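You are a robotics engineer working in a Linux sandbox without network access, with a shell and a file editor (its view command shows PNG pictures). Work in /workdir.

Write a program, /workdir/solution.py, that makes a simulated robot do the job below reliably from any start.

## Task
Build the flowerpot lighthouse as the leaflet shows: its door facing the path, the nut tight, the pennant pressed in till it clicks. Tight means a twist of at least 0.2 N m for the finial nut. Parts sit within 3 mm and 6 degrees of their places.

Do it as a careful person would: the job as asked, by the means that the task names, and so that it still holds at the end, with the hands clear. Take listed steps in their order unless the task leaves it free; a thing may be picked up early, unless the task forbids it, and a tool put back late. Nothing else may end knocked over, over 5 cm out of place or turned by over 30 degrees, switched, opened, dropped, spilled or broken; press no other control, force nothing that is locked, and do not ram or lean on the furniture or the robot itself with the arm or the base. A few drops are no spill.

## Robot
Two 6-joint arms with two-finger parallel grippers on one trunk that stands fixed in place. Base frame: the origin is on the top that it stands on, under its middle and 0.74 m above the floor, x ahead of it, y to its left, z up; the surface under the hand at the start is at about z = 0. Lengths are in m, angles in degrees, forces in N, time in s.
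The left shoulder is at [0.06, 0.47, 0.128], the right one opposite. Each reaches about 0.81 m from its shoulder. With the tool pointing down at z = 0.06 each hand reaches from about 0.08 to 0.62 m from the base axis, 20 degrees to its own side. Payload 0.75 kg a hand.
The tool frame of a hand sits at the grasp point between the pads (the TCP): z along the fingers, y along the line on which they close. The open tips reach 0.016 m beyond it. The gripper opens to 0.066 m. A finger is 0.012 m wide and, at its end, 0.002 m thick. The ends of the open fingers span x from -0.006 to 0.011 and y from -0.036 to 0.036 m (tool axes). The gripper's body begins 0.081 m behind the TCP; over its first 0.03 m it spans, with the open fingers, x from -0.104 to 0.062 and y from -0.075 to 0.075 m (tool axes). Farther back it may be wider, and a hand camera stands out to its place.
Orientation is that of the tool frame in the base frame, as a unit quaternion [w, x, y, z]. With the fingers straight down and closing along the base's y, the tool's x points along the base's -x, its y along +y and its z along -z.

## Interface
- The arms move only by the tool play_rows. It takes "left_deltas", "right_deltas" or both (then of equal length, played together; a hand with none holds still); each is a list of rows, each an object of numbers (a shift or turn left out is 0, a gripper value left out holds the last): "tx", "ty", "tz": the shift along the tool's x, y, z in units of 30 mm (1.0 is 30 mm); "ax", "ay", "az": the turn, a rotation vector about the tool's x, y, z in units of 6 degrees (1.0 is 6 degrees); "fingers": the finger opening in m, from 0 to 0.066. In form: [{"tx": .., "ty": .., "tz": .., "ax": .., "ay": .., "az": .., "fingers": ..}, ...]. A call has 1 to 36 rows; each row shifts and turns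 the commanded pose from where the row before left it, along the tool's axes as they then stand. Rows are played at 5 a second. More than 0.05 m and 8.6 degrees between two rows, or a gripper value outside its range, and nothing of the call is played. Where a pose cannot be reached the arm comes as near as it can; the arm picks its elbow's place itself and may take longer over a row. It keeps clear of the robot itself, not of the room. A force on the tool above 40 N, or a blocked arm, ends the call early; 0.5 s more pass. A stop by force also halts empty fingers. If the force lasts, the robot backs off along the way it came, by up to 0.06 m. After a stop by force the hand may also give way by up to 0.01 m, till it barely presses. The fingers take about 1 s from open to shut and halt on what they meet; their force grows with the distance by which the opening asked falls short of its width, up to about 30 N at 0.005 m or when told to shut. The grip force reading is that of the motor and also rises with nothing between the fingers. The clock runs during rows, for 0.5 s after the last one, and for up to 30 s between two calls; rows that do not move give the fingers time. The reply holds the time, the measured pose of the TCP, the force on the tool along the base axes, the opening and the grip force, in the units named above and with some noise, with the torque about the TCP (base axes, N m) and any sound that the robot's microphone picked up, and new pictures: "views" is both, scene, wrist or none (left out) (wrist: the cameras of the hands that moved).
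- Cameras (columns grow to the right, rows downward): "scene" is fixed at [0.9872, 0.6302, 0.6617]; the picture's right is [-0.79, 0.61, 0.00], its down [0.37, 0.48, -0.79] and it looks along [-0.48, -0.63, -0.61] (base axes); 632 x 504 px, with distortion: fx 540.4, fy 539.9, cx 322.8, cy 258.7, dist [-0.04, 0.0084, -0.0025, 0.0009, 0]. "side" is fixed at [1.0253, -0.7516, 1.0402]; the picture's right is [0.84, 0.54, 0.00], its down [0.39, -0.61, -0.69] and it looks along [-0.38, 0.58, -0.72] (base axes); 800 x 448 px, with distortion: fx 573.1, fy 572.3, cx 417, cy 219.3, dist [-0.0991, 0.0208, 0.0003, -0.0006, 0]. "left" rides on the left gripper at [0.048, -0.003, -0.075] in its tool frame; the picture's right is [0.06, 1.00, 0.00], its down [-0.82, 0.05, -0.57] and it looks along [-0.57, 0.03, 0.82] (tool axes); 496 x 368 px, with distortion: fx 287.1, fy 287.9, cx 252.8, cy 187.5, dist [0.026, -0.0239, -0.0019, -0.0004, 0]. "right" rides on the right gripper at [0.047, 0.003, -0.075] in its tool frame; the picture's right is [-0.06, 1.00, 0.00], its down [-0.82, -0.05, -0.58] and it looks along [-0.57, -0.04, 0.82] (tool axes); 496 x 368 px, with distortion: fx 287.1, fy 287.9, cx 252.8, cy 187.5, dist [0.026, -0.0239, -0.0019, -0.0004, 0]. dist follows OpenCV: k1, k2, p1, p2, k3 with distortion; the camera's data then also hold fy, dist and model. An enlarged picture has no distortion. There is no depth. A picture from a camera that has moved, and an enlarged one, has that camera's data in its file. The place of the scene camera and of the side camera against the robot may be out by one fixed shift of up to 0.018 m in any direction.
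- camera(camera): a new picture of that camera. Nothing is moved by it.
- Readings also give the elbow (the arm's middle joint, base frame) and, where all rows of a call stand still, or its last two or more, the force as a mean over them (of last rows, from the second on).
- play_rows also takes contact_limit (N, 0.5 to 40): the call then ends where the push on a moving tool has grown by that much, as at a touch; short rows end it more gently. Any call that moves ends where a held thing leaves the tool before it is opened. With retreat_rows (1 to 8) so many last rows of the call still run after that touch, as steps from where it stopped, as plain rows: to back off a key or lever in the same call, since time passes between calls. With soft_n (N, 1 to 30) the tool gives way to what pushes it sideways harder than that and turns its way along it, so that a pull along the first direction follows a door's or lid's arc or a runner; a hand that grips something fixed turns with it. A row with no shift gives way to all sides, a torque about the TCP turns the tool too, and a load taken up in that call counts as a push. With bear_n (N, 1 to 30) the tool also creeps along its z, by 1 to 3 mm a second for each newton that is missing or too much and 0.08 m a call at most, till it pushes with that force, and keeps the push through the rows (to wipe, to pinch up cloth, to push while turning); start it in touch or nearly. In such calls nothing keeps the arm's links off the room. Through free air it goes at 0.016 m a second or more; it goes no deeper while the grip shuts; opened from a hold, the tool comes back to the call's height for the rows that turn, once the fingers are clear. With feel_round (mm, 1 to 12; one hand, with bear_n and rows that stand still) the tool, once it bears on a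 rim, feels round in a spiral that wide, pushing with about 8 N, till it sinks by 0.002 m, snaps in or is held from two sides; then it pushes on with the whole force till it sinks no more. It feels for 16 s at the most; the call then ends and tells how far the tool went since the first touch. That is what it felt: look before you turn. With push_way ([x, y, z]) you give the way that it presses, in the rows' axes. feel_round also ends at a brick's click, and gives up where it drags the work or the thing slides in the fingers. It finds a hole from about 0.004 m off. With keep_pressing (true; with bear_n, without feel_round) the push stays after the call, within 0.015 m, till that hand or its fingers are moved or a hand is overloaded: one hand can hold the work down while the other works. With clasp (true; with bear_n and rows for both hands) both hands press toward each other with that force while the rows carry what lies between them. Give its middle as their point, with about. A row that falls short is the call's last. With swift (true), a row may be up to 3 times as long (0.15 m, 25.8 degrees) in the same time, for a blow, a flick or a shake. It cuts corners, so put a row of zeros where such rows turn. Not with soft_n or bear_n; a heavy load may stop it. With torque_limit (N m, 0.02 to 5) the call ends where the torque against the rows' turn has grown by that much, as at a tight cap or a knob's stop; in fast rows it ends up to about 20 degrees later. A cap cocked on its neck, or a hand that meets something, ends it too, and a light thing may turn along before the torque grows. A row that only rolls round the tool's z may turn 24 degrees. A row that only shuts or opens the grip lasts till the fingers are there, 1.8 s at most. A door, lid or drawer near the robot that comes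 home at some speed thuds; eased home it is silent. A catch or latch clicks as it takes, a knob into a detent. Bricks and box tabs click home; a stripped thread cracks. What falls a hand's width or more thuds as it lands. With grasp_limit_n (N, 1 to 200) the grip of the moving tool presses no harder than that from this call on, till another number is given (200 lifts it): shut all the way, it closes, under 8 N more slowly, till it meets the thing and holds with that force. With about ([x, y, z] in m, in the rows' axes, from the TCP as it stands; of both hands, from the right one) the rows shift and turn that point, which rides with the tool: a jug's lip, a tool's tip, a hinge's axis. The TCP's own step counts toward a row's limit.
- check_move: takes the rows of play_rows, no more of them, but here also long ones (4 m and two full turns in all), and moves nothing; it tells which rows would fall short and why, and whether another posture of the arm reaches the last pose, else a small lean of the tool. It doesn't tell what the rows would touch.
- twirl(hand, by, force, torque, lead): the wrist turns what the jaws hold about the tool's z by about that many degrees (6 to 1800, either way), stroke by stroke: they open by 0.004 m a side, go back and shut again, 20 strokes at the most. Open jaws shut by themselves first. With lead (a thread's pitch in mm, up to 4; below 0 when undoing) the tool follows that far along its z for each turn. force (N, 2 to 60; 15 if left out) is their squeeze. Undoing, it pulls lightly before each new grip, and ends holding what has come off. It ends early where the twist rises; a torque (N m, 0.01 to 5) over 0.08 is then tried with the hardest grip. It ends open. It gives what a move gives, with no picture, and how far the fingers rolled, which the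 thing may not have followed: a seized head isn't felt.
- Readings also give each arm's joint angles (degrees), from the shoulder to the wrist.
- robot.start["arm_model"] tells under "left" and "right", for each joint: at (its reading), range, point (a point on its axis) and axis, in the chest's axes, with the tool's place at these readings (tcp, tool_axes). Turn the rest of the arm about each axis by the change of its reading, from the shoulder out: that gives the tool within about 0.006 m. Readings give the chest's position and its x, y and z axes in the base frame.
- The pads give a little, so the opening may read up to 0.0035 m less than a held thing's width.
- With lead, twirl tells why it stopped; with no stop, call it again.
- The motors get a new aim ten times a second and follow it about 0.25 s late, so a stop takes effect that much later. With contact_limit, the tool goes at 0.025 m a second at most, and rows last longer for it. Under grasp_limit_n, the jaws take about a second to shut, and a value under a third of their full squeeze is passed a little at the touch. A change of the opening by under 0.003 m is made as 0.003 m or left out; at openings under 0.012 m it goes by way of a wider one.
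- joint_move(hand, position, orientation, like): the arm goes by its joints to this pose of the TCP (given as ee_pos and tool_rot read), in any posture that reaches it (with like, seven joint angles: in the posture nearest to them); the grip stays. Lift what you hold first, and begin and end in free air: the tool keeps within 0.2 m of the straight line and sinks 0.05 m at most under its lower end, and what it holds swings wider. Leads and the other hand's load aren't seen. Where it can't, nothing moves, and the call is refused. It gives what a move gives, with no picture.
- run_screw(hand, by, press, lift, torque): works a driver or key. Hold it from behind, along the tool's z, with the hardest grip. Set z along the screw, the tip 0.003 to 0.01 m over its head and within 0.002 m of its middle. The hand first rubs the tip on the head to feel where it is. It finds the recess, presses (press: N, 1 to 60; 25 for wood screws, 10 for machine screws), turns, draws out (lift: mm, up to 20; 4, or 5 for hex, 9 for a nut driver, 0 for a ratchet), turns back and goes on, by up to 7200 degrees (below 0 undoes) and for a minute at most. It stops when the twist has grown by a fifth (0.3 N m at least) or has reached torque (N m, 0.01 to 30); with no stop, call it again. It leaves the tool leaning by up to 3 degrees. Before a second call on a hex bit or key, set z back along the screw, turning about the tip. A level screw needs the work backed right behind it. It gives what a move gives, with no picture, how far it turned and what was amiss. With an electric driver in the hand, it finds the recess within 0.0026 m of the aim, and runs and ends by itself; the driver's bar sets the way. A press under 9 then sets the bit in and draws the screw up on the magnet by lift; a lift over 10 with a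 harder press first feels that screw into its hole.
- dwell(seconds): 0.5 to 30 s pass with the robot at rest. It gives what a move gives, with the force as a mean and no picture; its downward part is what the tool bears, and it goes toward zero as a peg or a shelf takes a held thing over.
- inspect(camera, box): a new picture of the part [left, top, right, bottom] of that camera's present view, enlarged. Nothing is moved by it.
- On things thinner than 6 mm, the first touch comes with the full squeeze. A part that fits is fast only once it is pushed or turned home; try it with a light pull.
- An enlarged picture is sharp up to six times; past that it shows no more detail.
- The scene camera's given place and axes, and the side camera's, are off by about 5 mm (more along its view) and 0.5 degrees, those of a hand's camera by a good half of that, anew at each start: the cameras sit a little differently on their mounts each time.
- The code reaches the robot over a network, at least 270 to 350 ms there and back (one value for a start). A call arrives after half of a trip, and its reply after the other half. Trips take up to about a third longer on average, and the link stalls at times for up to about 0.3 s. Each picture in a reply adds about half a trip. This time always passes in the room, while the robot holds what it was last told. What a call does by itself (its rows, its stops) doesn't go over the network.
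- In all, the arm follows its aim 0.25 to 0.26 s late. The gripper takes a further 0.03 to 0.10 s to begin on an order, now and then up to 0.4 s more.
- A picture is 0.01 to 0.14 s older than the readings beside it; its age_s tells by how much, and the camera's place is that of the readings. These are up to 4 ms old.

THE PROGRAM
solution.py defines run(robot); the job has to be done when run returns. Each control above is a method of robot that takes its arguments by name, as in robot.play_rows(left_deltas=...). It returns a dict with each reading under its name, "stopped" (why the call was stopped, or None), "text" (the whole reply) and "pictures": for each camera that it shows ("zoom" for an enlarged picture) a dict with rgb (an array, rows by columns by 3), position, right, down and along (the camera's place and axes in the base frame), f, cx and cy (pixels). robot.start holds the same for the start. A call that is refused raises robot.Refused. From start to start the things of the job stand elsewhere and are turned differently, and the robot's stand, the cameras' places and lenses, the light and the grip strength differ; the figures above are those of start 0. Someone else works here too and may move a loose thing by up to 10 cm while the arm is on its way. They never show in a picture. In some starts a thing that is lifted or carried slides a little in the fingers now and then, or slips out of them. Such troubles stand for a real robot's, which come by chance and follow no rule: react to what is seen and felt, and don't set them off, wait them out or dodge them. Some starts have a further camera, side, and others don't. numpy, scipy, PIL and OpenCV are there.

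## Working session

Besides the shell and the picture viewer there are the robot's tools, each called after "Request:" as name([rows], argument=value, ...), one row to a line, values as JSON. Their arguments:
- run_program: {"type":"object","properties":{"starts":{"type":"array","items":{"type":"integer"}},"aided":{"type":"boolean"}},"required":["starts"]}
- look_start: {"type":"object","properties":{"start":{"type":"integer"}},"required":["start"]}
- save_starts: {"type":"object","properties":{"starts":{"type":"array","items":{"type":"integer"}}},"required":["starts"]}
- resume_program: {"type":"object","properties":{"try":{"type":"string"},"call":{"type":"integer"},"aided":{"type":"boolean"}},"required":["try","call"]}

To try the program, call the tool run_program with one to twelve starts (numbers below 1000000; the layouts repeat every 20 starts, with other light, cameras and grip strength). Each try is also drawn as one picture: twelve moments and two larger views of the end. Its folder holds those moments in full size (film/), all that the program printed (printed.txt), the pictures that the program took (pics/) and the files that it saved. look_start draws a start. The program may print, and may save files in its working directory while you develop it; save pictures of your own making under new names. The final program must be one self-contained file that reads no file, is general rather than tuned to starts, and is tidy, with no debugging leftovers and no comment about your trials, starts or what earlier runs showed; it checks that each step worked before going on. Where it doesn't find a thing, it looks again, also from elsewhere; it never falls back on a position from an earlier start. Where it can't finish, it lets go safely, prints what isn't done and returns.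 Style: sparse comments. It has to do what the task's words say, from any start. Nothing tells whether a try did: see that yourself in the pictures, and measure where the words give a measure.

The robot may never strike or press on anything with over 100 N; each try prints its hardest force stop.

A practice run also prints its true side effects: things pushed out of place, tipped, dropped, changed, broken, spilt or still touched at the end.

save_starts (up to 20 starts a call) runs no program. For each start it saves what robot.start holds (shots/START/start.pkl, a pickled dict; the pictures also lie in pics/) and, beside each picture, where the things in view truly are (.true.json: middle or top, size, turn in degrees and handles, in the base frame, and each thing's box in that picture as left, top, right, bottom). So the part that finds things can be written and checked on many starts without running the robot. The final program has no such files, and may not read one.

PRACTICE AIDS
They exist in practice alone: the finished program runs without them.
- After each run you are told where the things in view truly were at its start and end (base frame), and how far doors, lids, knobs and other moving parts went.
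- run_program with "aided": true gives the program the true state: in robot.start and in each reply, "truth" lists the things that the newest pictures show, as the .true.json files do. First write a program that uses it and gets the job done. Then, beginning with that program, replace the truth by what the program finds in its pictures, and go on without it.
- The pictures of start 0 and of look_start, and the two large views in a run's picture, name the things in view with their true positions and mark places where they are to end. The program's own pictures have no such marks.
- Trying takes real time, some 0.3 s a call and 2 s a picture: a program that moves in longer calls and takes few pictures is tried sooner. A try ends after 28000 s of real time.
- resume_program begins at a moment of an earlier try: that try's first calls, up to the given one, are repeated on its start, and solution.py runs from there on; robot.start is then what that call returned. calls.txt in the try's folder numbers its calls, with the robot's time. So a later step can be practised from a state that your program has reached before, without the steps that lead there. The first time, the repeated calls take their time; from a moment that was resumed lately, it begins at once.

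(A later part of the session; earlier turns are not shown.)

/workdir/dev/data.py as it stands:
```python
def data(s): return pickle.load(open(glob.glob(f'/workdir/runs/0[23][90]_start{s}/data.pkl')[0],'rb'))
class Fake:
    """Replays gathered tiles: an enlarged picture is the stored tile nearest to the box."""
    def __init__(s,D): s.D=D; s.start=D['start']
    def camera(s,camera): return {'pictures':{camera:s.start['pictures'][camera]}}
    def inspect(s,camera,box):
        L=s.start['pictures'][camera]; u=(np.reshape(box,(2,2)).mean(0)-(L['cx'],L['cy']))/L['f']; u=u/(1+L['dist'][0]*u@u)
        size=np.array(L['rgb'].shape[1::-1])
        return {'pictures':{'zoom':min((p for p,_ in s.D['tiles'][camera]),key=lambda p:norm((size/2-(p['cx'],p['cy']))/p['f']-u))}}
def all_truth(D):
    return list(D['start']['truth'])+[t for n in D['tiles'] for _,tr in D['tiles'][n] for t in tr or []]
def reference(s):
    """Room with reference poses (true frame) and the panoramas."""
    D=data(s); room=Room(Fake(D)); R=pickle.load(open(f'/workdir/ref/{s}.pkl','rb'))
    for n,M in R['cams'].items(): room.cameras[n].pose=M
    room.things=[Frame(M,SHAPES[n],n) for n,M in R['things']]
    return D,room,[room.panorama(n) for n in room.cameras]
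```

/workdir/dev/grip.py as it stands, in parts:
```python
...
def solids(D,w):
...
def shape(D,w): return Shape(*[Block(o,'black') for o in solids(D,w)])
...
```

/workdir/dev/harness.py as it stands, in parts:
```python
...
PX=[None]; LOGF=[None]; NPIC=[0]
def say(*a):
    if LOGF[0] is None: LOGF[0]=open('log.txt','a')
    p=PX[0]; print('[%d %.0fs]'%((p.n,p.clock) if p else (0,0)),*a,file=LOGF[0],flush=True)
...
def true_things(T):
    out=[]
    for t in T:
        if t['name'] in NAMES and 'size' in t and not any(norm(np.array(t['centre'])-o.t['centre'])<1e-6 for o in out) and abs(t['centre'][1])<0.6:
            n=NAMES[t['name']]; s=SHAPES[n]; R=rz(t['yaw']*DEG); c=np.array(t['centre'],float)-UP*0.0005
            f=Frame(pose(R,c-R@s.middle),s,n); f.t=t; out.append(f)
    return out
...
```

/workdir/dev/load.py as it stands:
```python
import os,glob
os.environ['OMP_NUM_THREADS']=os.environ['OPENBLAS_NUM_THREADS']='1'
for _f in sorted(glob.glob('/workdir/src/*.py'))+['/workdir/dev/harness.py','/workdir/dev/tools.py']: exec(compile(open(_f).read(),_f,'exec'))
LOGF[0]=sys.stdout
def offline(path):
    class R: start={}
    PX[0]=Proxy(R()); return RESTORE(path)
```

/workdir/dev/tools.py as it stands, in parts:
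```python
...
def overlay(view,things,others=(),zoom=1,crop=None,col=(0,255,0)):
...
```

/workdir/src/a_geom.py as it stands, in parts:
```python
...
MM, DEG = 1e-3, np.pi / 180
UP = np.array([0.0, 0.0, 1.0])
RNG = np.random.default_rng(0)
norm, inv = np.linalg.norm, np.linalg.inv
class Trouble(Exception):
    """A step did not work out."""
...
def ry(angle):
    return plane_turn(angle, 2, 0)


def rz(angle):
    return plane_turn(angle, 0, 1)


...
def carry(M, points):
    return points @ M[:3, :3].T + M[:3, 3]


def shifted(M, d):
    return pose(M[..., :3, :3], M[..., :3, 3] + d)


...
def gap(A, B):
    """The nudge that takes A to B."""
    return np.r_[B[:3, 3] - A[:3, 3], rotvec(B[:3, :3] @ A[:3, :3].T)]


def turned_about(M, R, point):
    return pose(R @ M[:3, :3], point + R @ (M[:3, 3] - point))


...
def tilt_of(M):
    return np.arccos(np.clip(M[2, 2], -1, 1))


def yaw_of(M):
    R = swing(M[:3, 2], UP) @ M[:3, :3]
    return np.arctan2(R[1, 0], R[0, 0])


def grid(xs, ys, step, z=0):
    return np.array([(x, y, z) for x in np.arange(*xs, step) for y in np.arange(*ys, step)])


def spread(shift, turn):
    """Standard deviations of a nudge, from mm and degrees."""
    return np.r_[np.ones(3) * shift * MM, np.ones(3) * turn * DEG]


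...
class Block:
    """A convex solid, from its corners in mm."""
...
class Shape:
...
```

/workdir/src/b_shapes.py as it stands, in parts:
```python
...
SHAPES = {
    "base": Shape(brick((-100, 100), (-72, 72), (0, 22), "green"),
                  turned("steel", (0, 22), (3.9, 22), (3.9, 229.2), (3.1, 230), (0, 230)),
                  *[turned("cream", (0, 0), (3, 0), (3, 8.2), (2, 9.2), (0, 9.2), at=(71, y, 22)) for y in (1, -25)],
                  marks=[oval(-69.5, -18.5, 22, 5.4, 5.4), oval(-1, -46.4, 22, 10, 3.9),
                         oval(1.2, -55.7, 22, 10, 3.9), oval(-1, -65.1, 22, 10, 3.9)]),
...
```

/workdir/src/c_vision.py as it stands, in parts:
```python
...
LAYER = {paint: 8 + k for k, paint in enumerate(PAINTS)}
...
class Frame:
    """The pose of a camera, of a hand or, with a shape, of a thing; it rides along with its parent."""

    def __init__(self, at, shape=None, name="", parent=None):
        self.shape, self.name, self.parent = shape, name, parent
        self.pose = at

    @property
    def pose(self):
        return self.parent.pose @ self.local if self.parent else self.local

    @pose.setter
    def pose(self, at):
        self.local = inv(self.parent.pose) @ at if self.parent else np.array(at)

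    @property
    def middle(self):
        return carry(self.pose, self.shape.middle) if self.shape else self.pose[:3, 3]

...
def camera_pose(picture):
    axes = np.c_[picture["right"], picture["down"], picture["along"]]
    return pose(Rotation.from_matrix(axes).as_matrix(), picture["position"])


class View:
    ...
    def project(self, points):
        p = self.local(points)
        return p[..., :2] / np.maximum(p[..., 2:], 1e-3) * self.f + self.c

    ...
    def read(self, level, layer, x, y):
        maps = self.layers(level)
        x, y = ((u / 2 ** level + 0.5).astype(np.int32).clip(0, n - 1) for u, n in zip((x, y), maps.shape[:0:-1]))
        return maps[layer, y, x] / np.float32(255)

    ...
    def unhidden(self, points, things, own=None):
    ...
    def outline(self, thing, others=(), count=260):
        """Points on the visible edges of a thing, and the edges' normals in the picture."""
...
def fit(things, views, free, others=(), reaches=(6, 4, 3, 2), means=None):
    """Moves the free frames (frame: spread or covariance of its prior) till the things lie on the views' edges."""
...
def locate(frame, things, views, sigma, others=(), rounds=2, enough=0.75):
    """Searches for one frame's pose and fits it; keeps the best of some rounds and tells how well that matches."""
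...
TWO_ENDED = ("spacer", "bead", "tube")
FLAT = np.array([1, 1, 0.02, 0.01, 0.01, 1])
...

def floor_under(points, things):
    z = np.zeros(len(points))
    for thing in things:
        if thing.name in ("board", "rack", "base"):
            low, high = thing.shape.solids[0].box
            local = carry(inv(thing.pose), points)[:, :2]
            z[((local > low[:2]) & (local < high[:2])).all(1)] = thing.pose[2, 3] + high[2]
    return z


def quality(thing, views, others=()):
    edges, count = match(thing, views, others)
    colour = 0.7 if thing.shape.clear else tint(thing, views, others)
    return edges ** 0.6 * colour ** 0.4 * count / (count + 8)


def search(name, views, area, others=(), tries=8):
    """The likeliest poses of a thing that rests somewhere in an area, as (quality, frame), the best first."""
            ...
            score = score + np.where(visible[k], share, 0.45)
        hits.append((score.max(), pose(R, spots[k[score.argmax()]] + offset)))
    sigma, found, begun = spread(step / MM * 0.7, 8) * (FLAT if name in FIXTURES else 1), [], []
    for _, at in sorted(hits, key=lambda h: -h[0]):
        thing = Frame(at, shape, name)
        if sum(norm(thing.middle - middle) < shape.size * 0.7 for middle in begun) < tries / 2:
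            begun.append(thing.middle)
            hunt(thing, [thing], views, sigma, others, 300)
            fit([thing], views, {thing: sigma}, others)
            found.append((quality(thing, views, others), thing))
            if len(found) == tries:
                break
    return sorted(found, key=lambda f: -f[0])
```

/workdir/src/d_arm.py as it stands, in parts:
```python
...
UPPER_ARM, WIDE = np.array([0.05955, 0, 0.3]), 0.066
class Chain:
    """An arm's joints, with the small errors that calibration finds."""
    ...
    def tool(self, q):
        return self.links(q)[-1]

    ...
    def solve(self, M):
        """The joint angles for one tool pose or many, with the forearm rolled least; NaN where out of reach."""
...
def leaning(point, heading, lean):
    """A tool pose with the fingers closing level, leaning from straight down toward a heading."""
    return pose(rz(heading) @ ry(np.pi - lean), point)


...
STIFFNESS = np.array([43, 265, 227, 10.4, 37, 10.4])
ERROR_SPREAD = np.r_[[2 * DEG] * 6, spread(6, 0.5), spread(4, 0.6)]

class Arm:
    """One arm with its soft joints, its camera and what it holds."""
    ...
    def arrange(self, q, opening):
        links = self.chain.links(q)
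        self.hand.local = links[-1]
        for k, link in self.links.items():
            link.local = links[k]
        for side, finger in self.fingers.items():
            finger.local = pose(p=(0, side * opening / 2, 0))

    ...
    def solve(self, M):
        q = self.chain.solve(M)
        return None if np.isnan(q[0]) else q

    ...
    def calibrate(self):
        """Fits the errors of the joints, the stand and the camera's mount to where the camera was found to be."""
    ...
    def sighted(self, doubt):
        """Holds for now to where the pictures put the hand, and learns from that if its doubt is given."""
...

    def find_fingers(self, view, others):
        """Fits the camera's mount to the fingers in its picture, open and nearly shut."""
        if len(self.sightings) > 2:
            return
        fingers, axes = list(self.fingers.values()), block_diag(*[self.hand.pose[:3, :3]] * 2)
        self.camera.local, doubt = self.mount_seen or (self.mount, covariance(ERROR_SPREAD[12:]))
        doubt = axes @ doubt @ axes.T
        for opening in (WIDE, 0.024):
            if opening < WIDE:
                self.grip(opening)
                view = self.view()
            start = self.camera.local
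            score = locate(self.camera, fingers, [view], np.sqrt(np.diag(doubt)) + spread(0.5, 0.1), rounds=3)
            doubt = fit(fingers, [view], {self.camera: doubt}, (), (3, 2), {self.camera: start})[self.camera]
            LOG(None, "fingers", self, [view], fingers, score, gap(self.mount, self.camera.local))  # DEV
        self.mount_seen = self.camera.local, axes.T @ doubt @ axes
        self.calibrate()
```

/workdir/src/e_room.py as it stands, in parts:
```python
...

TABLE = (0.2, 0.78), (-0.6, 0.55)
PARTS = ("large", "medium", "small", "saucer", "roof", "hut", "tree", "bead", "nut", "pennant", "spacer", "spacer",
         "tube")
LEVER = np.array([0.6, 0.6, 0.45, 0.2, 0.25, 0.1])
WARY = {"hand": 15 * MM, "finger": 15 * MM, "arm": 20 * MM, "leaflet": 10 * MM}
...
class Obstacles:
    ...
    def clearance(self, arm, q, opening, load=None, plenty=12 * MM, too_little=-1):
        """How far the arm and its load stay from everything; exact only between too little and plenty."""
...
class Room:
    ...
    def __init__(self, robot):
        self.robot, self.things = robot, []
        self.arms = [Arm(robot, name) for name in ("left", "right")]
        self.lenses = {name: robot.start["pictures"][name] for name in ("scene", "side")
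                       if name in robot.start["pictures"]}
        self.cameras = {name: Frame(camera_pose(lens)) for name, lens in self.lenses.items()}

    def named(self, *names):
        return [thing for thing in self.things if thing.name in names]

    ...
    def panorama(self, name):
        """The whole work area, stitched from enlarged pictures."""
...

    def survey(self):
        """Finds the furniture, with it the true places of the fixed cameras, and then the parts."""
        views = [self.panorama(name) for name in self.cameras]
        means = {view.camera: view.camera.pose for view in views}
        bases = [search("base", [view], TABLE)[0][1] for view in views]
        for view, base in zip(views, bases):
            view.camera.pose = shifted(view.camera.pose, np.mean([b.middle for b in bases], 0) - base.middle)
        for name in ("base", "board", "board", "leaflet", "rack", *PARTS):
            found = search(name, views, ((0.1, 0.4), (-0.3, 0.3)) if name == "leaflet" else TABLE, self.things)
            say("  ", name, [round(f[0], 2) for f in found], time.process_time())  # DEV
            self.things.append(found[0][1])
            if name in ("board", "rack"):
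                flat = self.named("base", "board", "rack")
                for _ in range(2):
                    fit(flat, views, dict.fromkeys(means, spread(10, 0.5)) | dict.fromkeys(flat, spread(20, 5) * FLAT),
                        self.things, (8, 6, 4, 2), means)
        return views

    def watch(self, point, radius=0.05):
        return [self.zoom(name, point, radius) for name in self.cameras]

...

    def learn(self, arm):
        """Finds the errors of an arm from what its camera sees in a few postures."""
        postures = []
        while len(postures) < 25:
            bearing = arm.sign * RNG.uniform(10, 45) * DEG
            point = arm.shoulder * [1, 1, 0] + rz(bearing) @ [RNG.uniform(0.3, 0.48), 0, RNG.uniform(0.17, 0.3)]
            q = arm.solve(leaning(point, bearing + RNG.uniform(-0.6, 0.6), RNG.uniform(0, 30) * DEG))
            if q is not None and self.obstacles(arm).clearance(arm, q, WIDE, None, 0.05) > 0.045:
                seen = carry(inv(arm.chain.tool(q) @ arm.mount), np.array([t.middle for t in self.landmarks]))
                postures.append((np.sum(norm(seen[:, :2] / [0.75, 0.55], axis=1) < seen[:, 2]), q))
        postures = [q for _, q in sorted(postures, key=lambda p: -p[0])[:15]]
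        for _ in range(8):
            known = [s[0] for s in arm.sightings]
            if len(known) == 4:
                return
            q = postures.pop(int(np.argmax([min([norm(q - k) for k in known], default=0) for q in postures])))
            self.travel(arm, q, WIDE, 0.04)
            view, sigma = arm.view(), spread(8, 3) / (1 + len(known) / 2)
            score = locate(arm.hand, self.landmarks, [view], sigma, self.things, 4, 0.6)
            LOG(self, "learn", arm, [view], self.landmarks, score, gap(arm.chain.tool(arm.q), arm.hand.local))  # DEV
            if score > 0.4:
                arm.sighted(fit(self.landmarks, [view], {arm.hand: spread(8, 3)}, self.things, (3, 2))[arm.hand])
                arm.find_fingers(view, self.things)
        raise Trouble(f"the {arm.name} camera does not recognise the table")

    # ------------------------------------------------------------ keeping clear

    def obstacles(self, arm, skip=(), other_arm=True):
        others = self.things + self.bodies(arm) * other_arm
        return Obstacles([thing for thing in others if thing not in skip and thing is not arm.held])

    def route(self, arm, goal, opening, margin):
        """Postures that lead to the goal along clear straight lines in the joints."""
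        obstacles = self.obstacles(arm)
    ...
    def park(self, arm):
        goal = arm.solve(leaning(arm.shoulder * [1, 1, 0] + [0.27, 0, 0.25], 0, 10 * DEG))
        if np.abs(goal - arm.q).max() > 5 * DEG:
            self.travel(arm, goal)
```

```bash
cd /workdir
cat dev/e3.py dev/e7.py dev/e8.py dev/e9.py dev/e11.py; tail -n 3 /tmp/s1.txt /tmp/s2.txt
```

```text
def dev_main(robot):
    B=RESTORE('/workdir/runs/014_start0/ck_0044_learnt.pkl'); room=B.room; arm=room.arms[1]; base=room.base
    h=arm.bearing(base.middle)-15*DEG; G=leaning(carry(base.pose,UP*0.10),h,62*DEG)@pose(p=(-3.4*MM,0,-6*MM))
    say('clear',room.clearance(arm,arm.solve(G),0.03),arm.solve(G)/DEG)
    room.travel(arm,arm.solve(backed(G)),0.03); room.observe(arm,carry(base.pose,UP*0.08),{base:np.r_[spread(1,1)[:2],.2*MM,1e-3,1e-3,.01]},0.1)
    arm.slide(G); arm.settle(G,1*MM,2*MM,2*DEG); say('f0',arm.force); arm.grip(0,200); say('shut',arm.opening,arm.force,robot.last['right_gripper_force'])
    base.ride(arm.hand); arm.held=base; z0=arm.hand.pose[2,3]
    for k in range(5):
        arm.slide(shifted(arm.hand.pose,UP*(z0+0.012-arm.hand.pose[2,3])),4*MM); say('lift',(arm.hand.pose[2,3]-z0)/MM,arm.force,arm.bias/DEG)
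        if arm.hand.pose[2,3]>z0+0.009: break
    room.observe(arm,carry(base.pose,UP*0.08),{base:spread(2,2)},0.14,False); say('base',base.pose[:3,3]/MM,tilt_of(base.pose)/DEG,TRUE('base'))
    goal=pose(rz(yaw_of(base.pose)+40*DEG),(0.48,-0.035,0.012))
    arm.slide(goal@inv(base.local),8*MM); room.observe(arm,carry(base.pose,UP*0.08),{base:spread(2,4)},0.14,False); say('base',base.pose[:3,3]/MM,yaw_of(base.pose)/DEG,tilt_of(base.pose)/DEG,TRUE('base'),arm.force)
    arm.bias*=0
    arm.slide(shifted(arm.hand.pose,-UP*(base.pose[2,3]+0.002)),3*MM,learn=0); say('down',base.pose[:3,3]/MM,arm.force)
    B.let_go(arm,0.03); arm.slide(backed(arm.hand.pose))
    room.observe(arm,carry(base.pose,UP*0.08),{base:spread(2,2)},0.14,False); say('base',base.pose[:3,3]/MM,yaw_of(base.pose)/DEG,tilt_of(base.pose)/DEG,TRUE('base')); CHECK(B,'moved')
def step(B,k):
    room=B.room; name,seat,depth,mouth=STEPS[k]; seat=np.array(seat)*MM; depth*=MM; mouth*=MM
    part=[t for t in room.named(name) if t.parent is None][0]; t0=time.time()
    plan=plan_carry(room,part,part.pose,room.base.pose@pose(p=seat),depth+mouth+0.02,40)
    if plan is None: say('NO PLAN',name); return
    cost,arm,g,a,b=plan
    for o in room.arms:
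        if o is not arm: room.park(o)
    say('plan',name,round(cost,2),arm.name,round(g.lean/DEG),g.flip,round(a/DEG),round(b/DEG),round(time.time()-t0,1)); B.pick(arm,part,g,a); opening=g.opening(a)
    B.insert(arm,part,b-a,seat,depth,mouth)
    if name in('nut','pennant'): CHECK(B,name+'_on'); return
    B.let_go(arm,opening); arm.slide(backed(arm.hand.pose))
    room.observe(arm,part.middle,{part:spread(1,2),room.base:ON_TABLE},0.07,False); part.ride(room.base)
    say('placed',name,part.local[:3,3]/MM,tilt_of(part.local)/DEG,yaw_of(part.local)/DEG,TRUE(name),TRUE('base')); CHECK(B,name)
def dev_main(robot):
    B=RESTORE(glob.glob('/workdir/runs/020_start0/ck*s13.pkl')[0]); room=B.room; arm=room.arms[0]; nut=room.named('nut')[0]; base=room.base
    g=Grasp('nut',10,26,56,0,10)
    def look():
        room.observe(arm,nut.middle,{nut:np.r_[spread(1,1)[:2],2*MM,.001,.001,.01],base:ON_TABLE*[1,1,1,1,1,5]},0.05,False)
        say('  nut',carry(inv(base.pose),nut.pose[:3,3])/MM,TRUE('nut'),TRUE('base'),TRUE('roof'))
    def centred(): return g.at(pose(p=nut.pose[:3,3]),yaw_of(arm.hand.pose@inv(g.hand)))
    for k in range(18):
        M=centred(); axis=nut.pose[:3,3].copy(); lo,hi=B.arc(arm,M,axis,0.04,[nut]); B.swivel(arm,M,axis,hi)
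        near=nut.pose[2,3]<0.2232
        if k%3==0 or near: look()
        M=centred(); arm.settle(M,1.2*MM,2*MM,2*DEG,tries=2); arm.grip(0,20); axis=nut.pose[:3,3].copy(); lo,hi=B.arc(arm,M,axis,0.04,[nut]); say('stroke',k,lo/DEG,arm.force,arm.moment*100,arm.opening)
        if near: CHECK(B,'n%d'%k)
        n=6 if near else 1
        for i in range(n):
            B.swivel(arm,turned_about(M,rz(lo*i/n),axis),axis,lo/n,learn=0); say('   turned',gap(turned_about(M,rz(lo*(i+1)/n),axis),arm.hand.pose)/spread(1,1),arm.force,arm.moment*100,arm.opening)
            if arm.moment[2]>0.3: break
        tight=arm.moment[2]>0.3
        if tight: look()
        arm.grip(0.038); nut.local=shifted(nut.local,UP*lo/(2*np.pi)*1.25*MM)
        if tight: look(); CHECK(B,'tight'); break
def step(B,k):
    room=B.room; name,seat,depth,mouth=STEPS[k]; seat=np.array(seat)*MM; depth*=MM; mouth*=MM
    part=[t for t in room.named(name) if t.parent is None][0]; t0=time.time()
    plan=plan_carry(room,part,part.pose,room.base.pose@pose(p=seat),depth+mouth+0.02,40)
    if plan is None: say('NO PLAN',name); return
    cost,arm,g,a,b=plan
    for o in room.arms:
        if o is not arm: room.park(o)
    say('plan',name,round(cost,2),arm.name,round(g.lean/DEG),g.flip,round(a/DEG),round(b/DEG),round(time.time()-t0,1)); B.pick(arm,part,g,a); opening=g.opening(a)
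    B.insert(arm,part,b-a,seat,depth,mouth)
    if name in('nut','pennant'): CHECK(B,name+'_on'); return
    B.let_go(arm,opening); arm.slide(backed(arm.hand.pose))
    room.observe(arm,part.middle,{part:spread(1,2),room.base:ON_TABLE},0.07,False); part.ride(room.base)
    say('placed',name,part.local[:3,3]/MM,tilt_of(part.local)/DEG,yaw_of(part.local)/DEG,TRUE(name),TRUE('base')); CHECK(B,name)
def dev_main(robot):
    B=RESTORE(glob.glob('/workdir/runs/020_start0/ck*s13.pkl')[0]); room=B.room; arm,other=room.arms; nut=room.named('nut')[0]; base=room.base; nut.ride(base)
    B.steady(other); say('steady',other.force,other.hand.pose[:3,3]/MM,other.q/DEG)
    g=Grasp('nut',10,26,50,0,10)
    def look():
        base.pose=pose(rz(yaw_of(base.pose)),base.pose[:3,3]); nut.local=pose(p=UP*nut.local[2,3])
        room.observe(arm,nut.middle-UP*0.02,{base:ON_TABLE*2,nut:np.r_[.4*MM,.4*MM,1*MM,.001,.001,.01]},0.06,False)
        say('  nut',nut.local[:3,3]/MM,TRUE('nut'),TRUE('base'),TRUE('roof'))
    def centred(): return g.at(pose(p=nut.pose[:3,3]),yaw_of(arm.hand.pose@inv(g.hand)))
    arm.slide(centred())
    for k in range(18):
        M=centred(); axis=nut.pose[:3,3].copy(); lo,hi=B.arc(arm,M,axis,0.04,[nut]); B.swivel(arm,M,axis,hi)
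        look(); near=nut.local[2,3]<0.2224
        M=centred(); arm.settle(M,0.8*MM,2*MM,2*DEG,tries=3); arm.grip(0,20); axis=nut.pose[:3,3].copy(); lo,hi=B.arc(arm,M,axis,0.04,[nut]); say('stroke',k,lo/DEG,arm.force,arm.moment*100,arm.opening)
        if near: CHECK(B,'n%d'%k)
        n=6 if near else 2
        for i in range(n):
            B.swivel(arm,turned_about(M,rz(lo*i/n),axis),axis,lo/n,learn=0); say('   turned',gap(turned_about(M,rz(lo*(i+1)/n),axis),arm.hand.pose)/spread(1,1),arm.force,arm.moment*100,arm.opening)
            if arm.moment[2]>0.3: break
        tight=arm.moment[2]>0.3
        if tight: look()
        arm.grip(0.038); nut.local=shifted(nut.local,UP*lo/(2*np.pi)*1.25*MM)
        if tight: look(); CHECK(B,'tight'); break
def dev_main(robot):
    B=RESTORE('/workdir/runs/022_start0/ck_0724_n14.pkl'); room=B.room; arm,other=room.arms; nut=room.named('nut')[0]; base=room.base
    def look():
        base.pose=pose(rz(yaw_of(base.pose)),base.pose[:3,3]); nut.local=pose(p=UP*nut.local[2,3])
        room.observe(arm,nut.middle-UP*0.02,{base:ON_TABLE*2,nut:np.r_[.4*MM,.4*MM,1*MM,.001,.001,.01]},0.06,False)
    def tr():
        robot.camera(camera='scene'); return [TRUE(n)[0][1] for n in('nut','roof','medium','large','base')]
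    g=Grasp('nut',10,26,50,0,8)
    def centred(): return g.at(pose(p=nut.pose[:3,3]),yaw_of(arm.hand.pose@inv(g.hand)))
    def stroke(way,lim):
        arm.grip(0.038); arm.slide(centred())
        M=centred(); axis=nut.pose[:3,3].copy(); ends=B.arc(arm,M,axis,0.04,[nut]); B.swivel(arm,M,axis,ends[way<0])
        look(); M=centred(); arm.settle(M,0.8*MM,1.5*MM,2*DEG,tries=3); arm.grip(0,200); axis=nut.pose[:3,3].copy(); ang=B.arc(arm,M,axis,0.04,[nut])[way>0]; t0=tr()
        stop=False
        try: B.swivel(arm,M,axis,ang,learn=0,**({'torque_limit':lim} if lim else {}))
        except Trouble as e:
            stop=True; other.note(robot.last); other.aim=other.q; other.push=np.zeros(3); other.play([other.q+other.droop(other.q)]); other.bear(-UP*10)
        say('stroke lim',lim,'asked',round(ang/DEG),'hand',round(gap(M,arm.hand.pose)[5]/DEG),'STOP' if stop else '',t0,'->',tr(),arm.force,arm.moment*100,arm.opening,other.force)
        return stop
    stroke(1,None); stroke(1,None)
    for lim in (0.1,0.15,0.2,0.2,0.25,0.25,0.3,0.3,0.4,0.4,None,None,None):
        for k in range(2):
            if stroke(-1,lim) or not lim: break
    arm.grip(0.038)
def dev_main(robot):
    B=RESTORE('/workdir/runs/022_start0/ck_0724_n14.pkl'); room=B.room; arm,other=room.arms; nut=room.named('nut')[0]; base=room.base
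    arm.grip(0.04); arm.slide(backed(arm.hand.pose))
    other.bear(np.zeros(3)); other.slide(shifted(backed(other.hand.pose,0.03),UP*0.02)); room.park(other)
    name,seat,depth,mouth=STEPS[-1]; seat=np.array(seat)*MM; depth*=MM; part=room.named(name)[0]
    cost,arm,g,a,b=plan_carry(room,part,part.pose,room.base.pose@pose(p=seat),depth+0.02,40)
    say('plan',name,round(cost,2),arm.name,round(g.lean/DEG),g.flip,round(a/DEG),round(b/DEG)); B.pick(arm,part,g,a,200); opening=g.opening(a)
    B.insert(arm,part,b-a,seat,depth,0); CHECK(B,'pennant_on')
    for f in (2,4,6,8,10,12,14,16):
        arm.bear(-UP*f); r=robot.last; z=arm.hand.pose[:3,3]/MM; robot.camera(camera='scene')
        say('press',f,z,arm.force,r['left_mean force'],arm.opening,TRUE('pennant'),TRUE('base'),[l for l in r['text'].split('\n') if not l.startswith(('left','right','chest','clock'))],[k for k in r if not k.startswith(('left','right','chest'))])
        if 'click' in r['text']: break
    arm.bear(np.zeros(3)); B.let_go(arm,opening); arm.slide(backed(arm.hand.pose))
    room.observe(arm,part.middle,{part:spread(1,2),room.base:ON_TABLE},0.05,False); part.ride(room.base)
    say('placed',name,part.local[:3,3]/MM,tilt_of(part.local)/DEG,TRUE(name),TRUE('base'))
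    room.park(arm)
==> /tmp/s1.txt <==
5 76s [-1.92 -3.16 -0.67 -0.05  0.01 -0.01]  base 0.83 boar 0.85 boar 0.84 leaf 0.50 rack 0.72 larg 0.77 medi 0.82 smal 0.75 sauc 0.81 roof 0.87 hut 0.78 tree 0.79 bead 0.72 nut 0.78 penn 0.80 spac 0.78 spac 0.77 tube 0.75
6 85s [-3.05 -0.64 -0.06  0.04 -0.05  0.16]  base 0.84 boar 0.87 boar 0.82 leaf 0.68 rack 0.75 larg 0.74 medi 0.83 smal 0.80 sauc 0.83 roof 0.88 hut 0.85 tree 0.79 bead 0.74 nut 0.82 penn 0.79 spac 0.74 spac 0.71 tube 0.72
7 86s [-0.96  3.48 -0.01  0.02  0.    0.13]  base 0.83 boar 0.83 boar 0.82 leaf 0.49 rack 0.72 larg 0.77 medi 0.82 smal 0.80 sauc 0.79 roof 0.89 hut 0.82 tree 0.73 bead 0.75 nut 0.79 penn 0.76 spac 0.80 spac 0.74 tube 0.73

==> /tmp/s2.txt <==
15 79s [-1.81 -0.58 -0.48 -0.01 -0.11 -0.03]  base 0.86 boar 0.85 boar 0.85 leaf 0.59 rack 0.71 larg 0.79 medi 0.81 smal 0.80 sauc 0.81 roof 0.90 hut 0.74 tree 0.80 bead 0.76 nut 0.78 penn 0.80 spac 0.78 spac 0.75 tube 0.73
16 75s [-4.67  1.26  0.75  0.17 -0.03  0.21]  base 0.87 boar 0.83 boar 0.89 leaf 0.67 rack 0.62 larg 0.86 medi 0.85 smal 0.80 sauc 0.76[5mm 0d] roof 0.90[6mm 0d] hut 0.78[5mm 2d] tree 0.81[10mm 1d] bead 0.72 nut 0.61 penn 0.78 spac 0.80 spac 0.73 tube 0.75[4mm 0d]
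17 72s [-1.51  3.4  -0.01  0.02  0.07 -0.07]  base 0.86 boar 0.89 boar 0.83 leaf 0.59 rack 0.76 larg 0.81 medi 0.82 smal 0.81 sauc 0.84 roof 0.90 hut 0.81 tree 0.80 bead 0.74 nut 0.71 penn 0.77 spac 0.75 spac 0.70 tube 0.72
```

```bash
cd /workdir; cat dev/gather.py; python3 - <<'E'
exec(open('/workdir/dev/load.py').read()); exec(open('/workdir/dev/data.py').read())
for s in (11,16):
    T=true_things(all_truth(data(s))); R=pickle.load(open(f'ref/found{s}.pkl','rb')); F=[Frame(M,SHAPES[n],n) for n,M in R['things']]
    d0=F[0].middle-[t for t in T if t.name=='base'][0].middle
    for f in F:
        c=[f.middle-t.middle-d0 for t in T if t.name==f.name]
        if c: print(s,f.name,min(c,key=norm)/MM,round(tilt_of(f.pose)/DEG,1),[t.t['tilt'] for t in T if t.name==f.name])
E
```

```text
def tiles(robot,room,name):
    lens,camera=room.lenses[name],room.cameras[name]
    g=np.stack(np.meshgrid(np.arange(0.22,0.74,0.02),np.arange(-0.52,0.53,0.02),(0,0.06)),-1).reshape(-1,3)
    p=carry(inv(camera.pose),g); u=p[:,:2]/p[:,2:]; u=u*(1+lens['dist'][0]*(u*u).sum(1,keepdims=True))*lens['f']+(lens['cx'],lens['cy'])
    size=np.array(lens['rgb'].shape[1::-1]); u=u[((u>0)&(u<size)).all(1)]
    zoom=np.clip(np.median(p[:,2])/lens['f']/(0.6*MM),2,5); half=size/zoom/2
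    lo,hi=u.min(0),u.max(0); n=np.ceil((hi-lo)/half/1.9).astype(int); out=[]
    for k in np.ndindex(*n):
        c=np.clip(lo+(np.array(k)+0.5)/n*(hi-lo),half,size-half)
        if (np.abs(u-c)<(hi-lo)/n/2).all(1).sum()>8:
            r=robot.inspect(camera=name,box=np.r_[c-half,c+half].round().astype(int).tolist()); out.append((r['pictures']['zoom'],r.get('truth')))
    return out
def dev_main(robot):
    room=Room(robot); D={'start':robot.start,'tiles':{n:tiles(robot,room,n) for n in room.cameras},'wrist':[]}
    T=list(robot.start['truth'])+[t for n in D['tiles'] for _,tr in D['tiles'][n] for t in tr or []]
    room.things=true_things(T)
    for a in room.arms: room.travel(a,a.solve(leaning(a.shoulder*[1,1,0]+[0.27,0,0.3],0,10*DEG)),WIDE)
    for arm in room.arms:
        postures=[]
        while len(postures)<25:
            bearing=arm.sign*RNG.uniform(10,45)*DEG
            point=arm.shoulder*[1,1,0]+rz(bearing)@[RNG.uniform(0.3,0.48),0,RNG.uniform(0.17,0.3)]
            q=arm.solve(leaning(point,bearing+RNG.uniform(-0.6,0.6),RNG.uniform(0,30)*DEG))
            if q is not None and room.obstacles(arm).clearance(arm,q,WIDE,None,0.05)>0.045:
                seen=carry(inv(arm.chain.tool(q)@arm.mount),np.array([t.middle for t in room.landmarks]))
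                postures.append((np.sum(norm(seen[:,:2]/[0.75,0.55],axis=1)<seen[:,2]),q))
        postures=[q for _,q in sorted(postures,key=lambda p:-p[0])[:15]]; known=[]
        for k in range(6):
            q=postures.pop(int(np.argmax([min([norm(q-k) for k in known],default=0) for q in postures]))); known.append(q)
            room.travel(arm,q,WIDE,0.04)
            for op in ((WIDE,0.024) if k<2 else (WIDE,)):
                if op<WIDE: arm.grip(op)
                r=robot.camera(camera=arm.name); z={n:robot.inspect(camera=n,box=[0,0,*room.lenses[n]['rgb'].shape[1::-1]])['pictures']['zoom'] for n in room.cameras} if k==0 and op==WIDE else None
                D['wrist'].append(dict(arm=arm.name,q=[a.q for a in room.arms],opening=[a.opening for a in room.arms],picture=r['pictures'][arm.name],fixed=z))
        room.park(arm)
    pickle.dump(D,open('data.pkl','wb')); print({n:len(t) for n,t in D['tiles'].items()})
11 base [0. 0. 0.] 0.1 [0]
11 board [ -11.58 -558.76   -8.42] 0.1 [0]
11 board [-0.32  0.52 -8.61] 0.1 [0]
11 large [ 0.58 -0.39  0.16] 0.9 [0]
11 medium [ 0.45 -0.86 -0.08] 0.7 [0]
11 small [ 1.33 -0.62  0.93] 0.8 [0]
11 saucer [-1.68  1.91 -2.59] 0.6 [0]
11 roof [-2.26  5.32 -3.9 ] 0.1 [0]
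11 hut [-1.29  2.99 -3.29] 20.5 [21]
11 tree [-2.99  5.87 -4.78] 2.5 [0]
11 bead [-1.13  1.35 -1.74] 1.7 [0]
11 nut [-1.43  2.27 -2.27] 26.9 [25]
11 pennant [ 0.07  0.71 -1.26] 93.2 [90]
11 spacer [ 0.91 -0.68 -0.31] 0.2 [0, 0]
11 spacer [ 0.66 -0.43 -0.36] 0.2 [0, 0]
11 tube [ 0.18 -0.4  -0.64] 91.2 [19]
16 base [0. 0. 0.] 0.2 [0]
16 board [-0.85  1.35 -8.76] 0.1 [0]
16 board [   9.29 -523.5    -8.78] 0.0 [0]
16 large [ 1.64 -1.11  0.74] 0.8 [0]
16 medium [ 1.33 -0.91 -0.49] 1.0 [0]
16 small [ 1.88 -0.49  0.11] 0.5 [0]
16 saucer [-1.93  2.89 -2.56] 0.3 [0]
16 roof [-2.53  4.36 -3.4 ] 0.1 [0]
16 hut [-1.72  2.45 -2.71] 1.4 [0]
16 tree [-2.92  7.42 -5.81] 1.6 [0]
16 bead [-0.5  -1.06  0.57] 2.9 [0]
16 nut [-0.62 -1.34  0.94] 1.9 [0]
16 pennant [-1.49  1.66 -1.39] 89.3 [90]
16 spacer [ 1.66 -0.87 -1.29] 0.2 [0, 0]
16 spacer [ 1.03  0.21 -1.39] 0.3 [0, 0]
16 tube [-1.51  2.37 -2.4 ] 0.5 [0]
```

```bash
cd /workdir; python3 - <<'E'
p='/workdir/src/c_vision.py'; s=open(p).read()
s=s.replace('''    @property
    def eye(self):''','''    def frozen(self):
        """This view, no longer tied to the arms."""
        self.screens = [Frame(screen.pose, screen.shape) for screen in self.screens]
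        self.camera = Frame(self.camera.pose) if self.camera.parent else self.camera
        return self

    @property
    def eye(self):''')
s=s.replace('''def quality(''','''def lay_flat(thing, others):
    """Sets a thing that seems to stand upright squarely on its floor; tells whether it did."""
    floor = floor_under(thing.middle[None], [t for t in others if t is not thing and thing.name != "board"])[0]
    if upright := tilt_of(thing.pose) < 5 * DEG and abs(thing.pose[2, 3] - floor) < 7 * MM:
        thing.pose = pose(rz(yaw_of(thing.pose)), (*thing.pose[:2, 3], floor))
    return upright


def quality(''')
s=s.replace('''            fit([thing], views, {thing: sigma}, others)
''','''            fit([thing], views, {thing: sigma}, others)
            if name in TWO_ENDED and thing.pose[2, 2] < 0:
                thing.pose = flipped(thing)
''')
s=s.replace('''def floor_under(''','''def flipped(thing):
    return thing.pose @ turned_about(np.eye(4), ry(np.pi), thing.shape.middle)


def floor_under(''')
open(p,'w').write(s)

p='/workdir/src/e_room.py'; s=open(p).read()
old=s[s.index('    def survey(self):'):s.index('    def watch(self')]
s=s.replace(old,'')
old=s[s.index('    def learn(self, arm):'):s.index('    # ------------------------------------------------------------ keeping clear')]
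s=s.replace(old,'')
s=s.replace('''TABLE = (0.2, 0.78), (-0.6, 0.55)
PARTS = ("large", "medium", "small", "saucer", "roof", "hut", "tree", "bead", "nut", "pennant", "spacer", "spacer",
         "tube")
''','')
open(p,'w').write(s)
E
cat > src/f_survey.py <<'E'


# ---------------------------------------------------------------- finding everything

TABLE, BEHIND = ((0.2, 0.78), (-0.6, 0.55)), ((0.1, 0.4), (-0.3, 0.3))
PARTS = ("large", "medium", "small", "saucer", "roof", "hut", "tree", "bead", "nut", "pennant", "spacer", "spacer",
         "tube")
SURE = 0.56


def around(point, radius):
    return tuple((max(x - radius, low), min(x + radius, high)) for x, (low, high) in zip(point, TABLE))


class Survey(Room):
    """Finds the things, and by them the true places of the cameras and the errors of the arms."""

    def survey(self):
        views = [self.panorama(name).frozen() for name in self.cameras]
        bases = [self.best("base", [view], TABLE)[1] for view in views]
        for view, base in zip(views, bases):
            view.camera.pose = shifted(view.camera.pose, np.mean([b.middle for b in bases], 0) - base.middle)
        for name in ("base", "board", "board", "leaflet", "rack", *PARTS):
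            score, thing = self.best(name, views, BEHIND if name == "leaflet" else TABLE)
            self.things.append(thing)
            if name in PARTS and score < SURE:
                self.lost.append(self.things.pop())
            if name in ("board", "rack", PARTS[-1]):
                self.adjust(views)
        self.things += self.clutter(views)
        SURVEYED(self, views)  # DEV
        for arm in self.arms:
            self.park(arm)
        looks = {arm: self.learn(arm) for arm in self.arms}
        near = [view for arm in self.arms for _, view in looks[arm]]
        for thing in self.named(*PARTS):
            if quality(thing, near, self.things) < SURE:
                self.things.remove(thing)
                again = self.best(thing.name, views + near, around(thing.middle, 0.02))
                thing.pose = max(again, (quality(thing, views + near, self.things), thing))[1].pose
                self.things.append(thing)
        self.adjust(views + near)
        for arm in self.arms:
            doubts = [fit(self.landmarks, [view], {view.camera: spread(8, 3)}, self.things, (3, 2))[view.camera]
                      for _, view in looks[arm]]
            arm.sightings = [(q, view.camera.pose, doubt) for (q, view), doubt in zip(looks[arm], doubts)]
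            arm.calibrate()
        SURVEYED(self, views + near)  # DEV

    def best(self, name, views, area):
        found = search(name, views, area, self.things)
        say("   search", name, np.round([f[0] for f in found], 2).tolist())  # DEV
        return found[0] if found else (0, Frame(np.eye(4), SHAPES[name], name))

    def adjust(self, views):
        """Fits the cameras and all things to each other."""
        means = {self.cameras[name]: camera_pose(lens) for name, lens in self.lenses.items()}
        things = [t for t in self.things if t.name not in ("leaflet", "clutter")]
        for reaches in ((8, 6, 4, 3), (4, 3, 2)):
            free = {thing: spread(15, 5) * (FLAT / [1, 1, 2, 1, 1, 1] if lay_flat(thing, things) else 1)
                    for thing in things}
            fit(things, views, free | {view.camera: spread(10, 0.5 if view.camera in means else 2) for view in views},
                self.things, reaches, means)

    def clutter(self, views):
        """Heaps on the table that are no part of the job."""
        spots = grid((0.2, 0.64), (-0.45, 0.7), 0.01, 0.015)
        seen = np.array([view.unhidden(spots - UP * 0.014, self.things) & view.unhidden(spots, self.things)
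                         for view in views])
        bare = np.array([sum(view.read(4, LAYER[paint], *view.project(spots).T) for paint in ("table", "white")) > 0.85
                         for view in views])
        heap = (seen.any(0) & ~(seen & bare).any(0)).astype(np.uint8).reshape(len(np.unique(spots[:, 0])), -1)
        count, labels = cv2.connectedComponents(cv2.morphologyEx(heap, cv2.MORPH_OPEN, np.ones((5, 5))))
        heaps = [spots[labels.ravel() == k] * [1, 1, 0] for k in range(1, count)]
        return [Frame(np.eye(4), Shape(Block(np.vstack([p, p + UP * 0.035]) / MM, "cloth")), "clutter") for p in heaps]

    def postures(self, arm):
        """Postures in free air from which the arm's camera sees much."""
        postures = []
        for _ in range(60):
            bearing = arm.sign * RNG.uniform(10, 45) * DEG
            point = arm.shoulder * [1, 1, 0] + rz(bearing) @ [RNG.uniform(0.3, 0.48), 0, RNG.uniform(0.17, 0.3)]
            q = arm.solve(leaning(point, bearing + RNG.uniform(-0.6, 0.6), RNG.uniform(0, 30) * DEG))
            if q is not None and self.obstacles(arm).clearance(arm, q, WIDE, None, 0.06) > 0.05:
                seen = carry(inv(arm.chain.tool(q) @ arm.mount), np.array([t.middle for t in self.landmarks]))
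                postures.append((np.sum(norm(seen[:, :2] / [0.75, 0.55], axis=1) < seen[:, 2]), q))
        return [q for _, q in sorted(postures, key=lambda p: -p[0])[:20]]

    def learn(self, arm):
        """Finds the errors of an arm from what its camera sees in a few postures; gives those postures and views."""
        postures, looks = self.postures(arm), []
        while postures and len(looks) < 4:
            q = postures.pop(int(np.argmax([min([norm(q - k) for k, _ in looks], default=0) for q in postures])))
            self.travel(arm, q, WIDE, 0.04)
            if view := self.recognise(arm, spread(10, 3) / (1 + len(looks) / 2)):
                arm.find_fingers(view, self.things)
                looks.append((arm.sightings[-1][0], view))
        if len(looks) < 4:
            raise Trouble(f"the {arm.name} camera does not recognise the table")
        self.park(arm)
        return looks

    def recognise(self, arm, sigma):
        view = arm.view()
        score = locate(arm.hand, self.landmarks, [view], sigma, self.things, 4, 0.6)
        LOG(self, "learn", arm, [view], self.landmarks, score, gap(arm.chain.tool(arm.q), arm.hand.local))  # DEV
        if score > 0.45:
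            doubt = fit(self.landmarks, [view], {arm.hand: spread(8, 3)}, self.things, (3, 2))[arm.hand]
            view.frozen()
            arm.sighted(doubt)
            return view
E
python3 - <<'E'
p='/workdir/src/d_arm.py'; s=open(p).read()
s=s.replace('''    def find_fingers(self, view, others):''','''    def find_fingers(self):''').replace('''            if opening < WIDE:
                self.grip(opening)
                view = self.view()
            start = self.camera.local
''','''            self.grip(opening)
            view, start = self.view(), self.camera.local
''').replace("ERROR_SPREAD = np.r_[[2 * DEG] * 6, spread(6, 0.5), spread(4, 0.6)]","ERROR_SPREAD = np.r_[[2 * DEG] * 6, spread(8, 0.5), spread(4, 0.6)]")
open(p,'w').write(s)
p='/workdir/src/f_survey.py'; s=open(p).read()
s=s.replace("arm.find_fingers(view, self.things)","arm.find_fingers()").replace("thing.pose = max(again, (quality(thing, views + near, self.things), thing))[1].pose","if again[0] > quality(thing, views + near, self.things):\n                    thing.pose = again[1].pose")
open(p,'w').write(s)
p='/workdir/src/e_room.py'; s=open(p).read()
s=s.replace("self.robot, self.things = robot, []","self.robot, self.things, self.lost = robot, [], []")
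open(p,'w').write(s)
E
cat >> dev/harness.py <<'E'
def SURVEYED(room,views):
    say('surveyed',[(t.name,round(quality(t,views,room.things),2),round(tilt_of(t.pose)/DEG)) for t in room.things],'lost',[t.name for t in room.lost])
    if PX[0] and len(views)<3:
        os.makedirs('dbg',exist_ok=True)
        for k,v in enumerate(views):
            im=v.rgb[:,:,::-1].copy()
            for t in room.things:
                for u in v.project(v.outline(t,room.things)[0]): cv2.circle(im,tuple(int(x) for x in u),1,(0,255,0),-1)
            cv2.imwrite('dbg/%04d_survey%d.jpg'%(PX[0].n,k),im)
E
cat > dev/tsurvey.py <<'E'
exec(open('/workdir/dev/load.py').read()); exec(open('/workdir/dev/data.py').read())
verbose='-v' in sys.argv
if not verbose: say=lambda *a:None
def LOG(room,tag,arm,views,things,score,d): TXT.append('%s%.2f'%(tag[0],score)); say(tag,score,d/spread(1,1))
def errors(room,D):
    T=true_things(all_truth(D)); b=[r for r in T if r.name=='base'][0]; M=b.pose@inv(room.base.pose); txt=''
    for t in room.things:
        c=[(norm(carry(M,t.middle)-r.middle)/MM,abs(min(tilt_of(t.pose)/DEG,180-tilt_of(t.pose)/DEG)-min(r.t['tilt'],180-r.t['tilt']))) for r in T if r.name==t.name and t.name in PARTS]
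        d,a=min(c,default=(0,0))
        if d>2 or a>5: txt+=' %s[%.0fmm %.0fd]'%(t.name,d,a)
    return txt
for s in [int(a) for a in sys.argv[1:] if a!='-v']:
    D=data(s); robot=Fake(D); room=Survey(robot); t0=time.process_time(); TXT=[]; queue={a.name:[w for w in D['wrist'] if w['arm']==a.name] for a in room.arms}; now={}
    def put(arm,w):
        now[arm.name]=w; k=room.arms.index(arm); arm.q,arm.opening=w['q'][k],w['opening'][k]; arm.arrange(arm.q,arm.opening)
    def travel(arm,q,*a):
        arm.chain=Chain(arm.sign,arm.errors); Q=queue[arm.name]
        while Q[0]['opening'][room.arms.index(arm)]<0.05: Q.pop(0)
        put(arm,Q.pop(0))
    def grip(arm,op):
        if op<WIDE and queue[arm.name][0]['opening'][room.arms.index(arm)]<0.05: put(arm,queue[arm.name].pop(0))
    room.travel=travel; room.park=lambda a:None; Arm.grip=grip; cam=robot.camera
    robot.camera=lambda camera:{'pictures':{camera:now[camera]['picture']}} if camera in now else cam(camera)
    def SURVEYED(room,views):
        TXT.append(errors(room,D)+' |')
        if len(views)<3: cv2.imwrite(f'/tmp/sv{s}.png',np.hstack([cv2.resize(o:=overlay(v,room.things),(int(o.shape[1]*900/o.shape[0]),900),interpolation=cv2.INTER_AREA) for v in views]))
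    try: room.survey()
    except Exception as e: print(traceback.format_exc()[-300:])
    res=[np.abs([gap(a.chain.tool(q)@a.camera.local,seen)/spread(1,1) for q,seen,_ in a.sightings]).max(0) for a in room.arms]
    print(s,'%.0fs'%(time.process_time()-t0),*TXT,'lost',[t.name for t in room.lost],'clutter',[(t.shape.box[:,:2]*100).round().ravel().tolist() for t in room.named('clutter')],'res',[(round(r[:3].max(),1),round(r[3:].max(),2)) for r in res],flush=True)
    pickle.dump(dict(cams={n:c.pose for n,c in room.cameras.items()},things=[(t.name,t.pose if t.name!='clutter' else t.shape.solids[0].corners) for t in room.things],errors=[a.errors for a in room.arms]),open(f'/workdir/ref/found{s}.pkl','wb'))
E
pkill -f tsurvey; (python3 dev/tsurvey.py 11 > /tmp/s1.txt 2>&1 &); python3 dev/tsurvey.py 10; sleep 5; cat /tmp/s1.txt
```

```text
10 117s  tree[2mm 0d] | l0.64 f0.58 f0.46 l0.67 f0.62 f0.47 l0.65 l0.67 l0.52 f0.57 f0.42 l0.57 f0.61 f0.46 l0.52 l0.57  tree[2mm 0d] | lost [] clutter [[25.0, 49.0, 40.0, 64.0]] res [(1.1, 0.2), (0.6, 0.21)]
11 118s  roof[3mm 0d] hut[5mm 0d] nut[5mm 2d] tube[10mm 70d] | l0.56 f0.59 f0.44 l0.53 f0.60 f0.44 l0.57 l0.54 l0.62 f0.71 f0.48 l0.59 f0.69 f0.49 l0.62 l0.62  pennant[2mm 0d] | lost [] clutter [[23.0, 34.0, 39.0, 53.0]] res [(0.7, 0.1), (1.1, 0.14)]
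```

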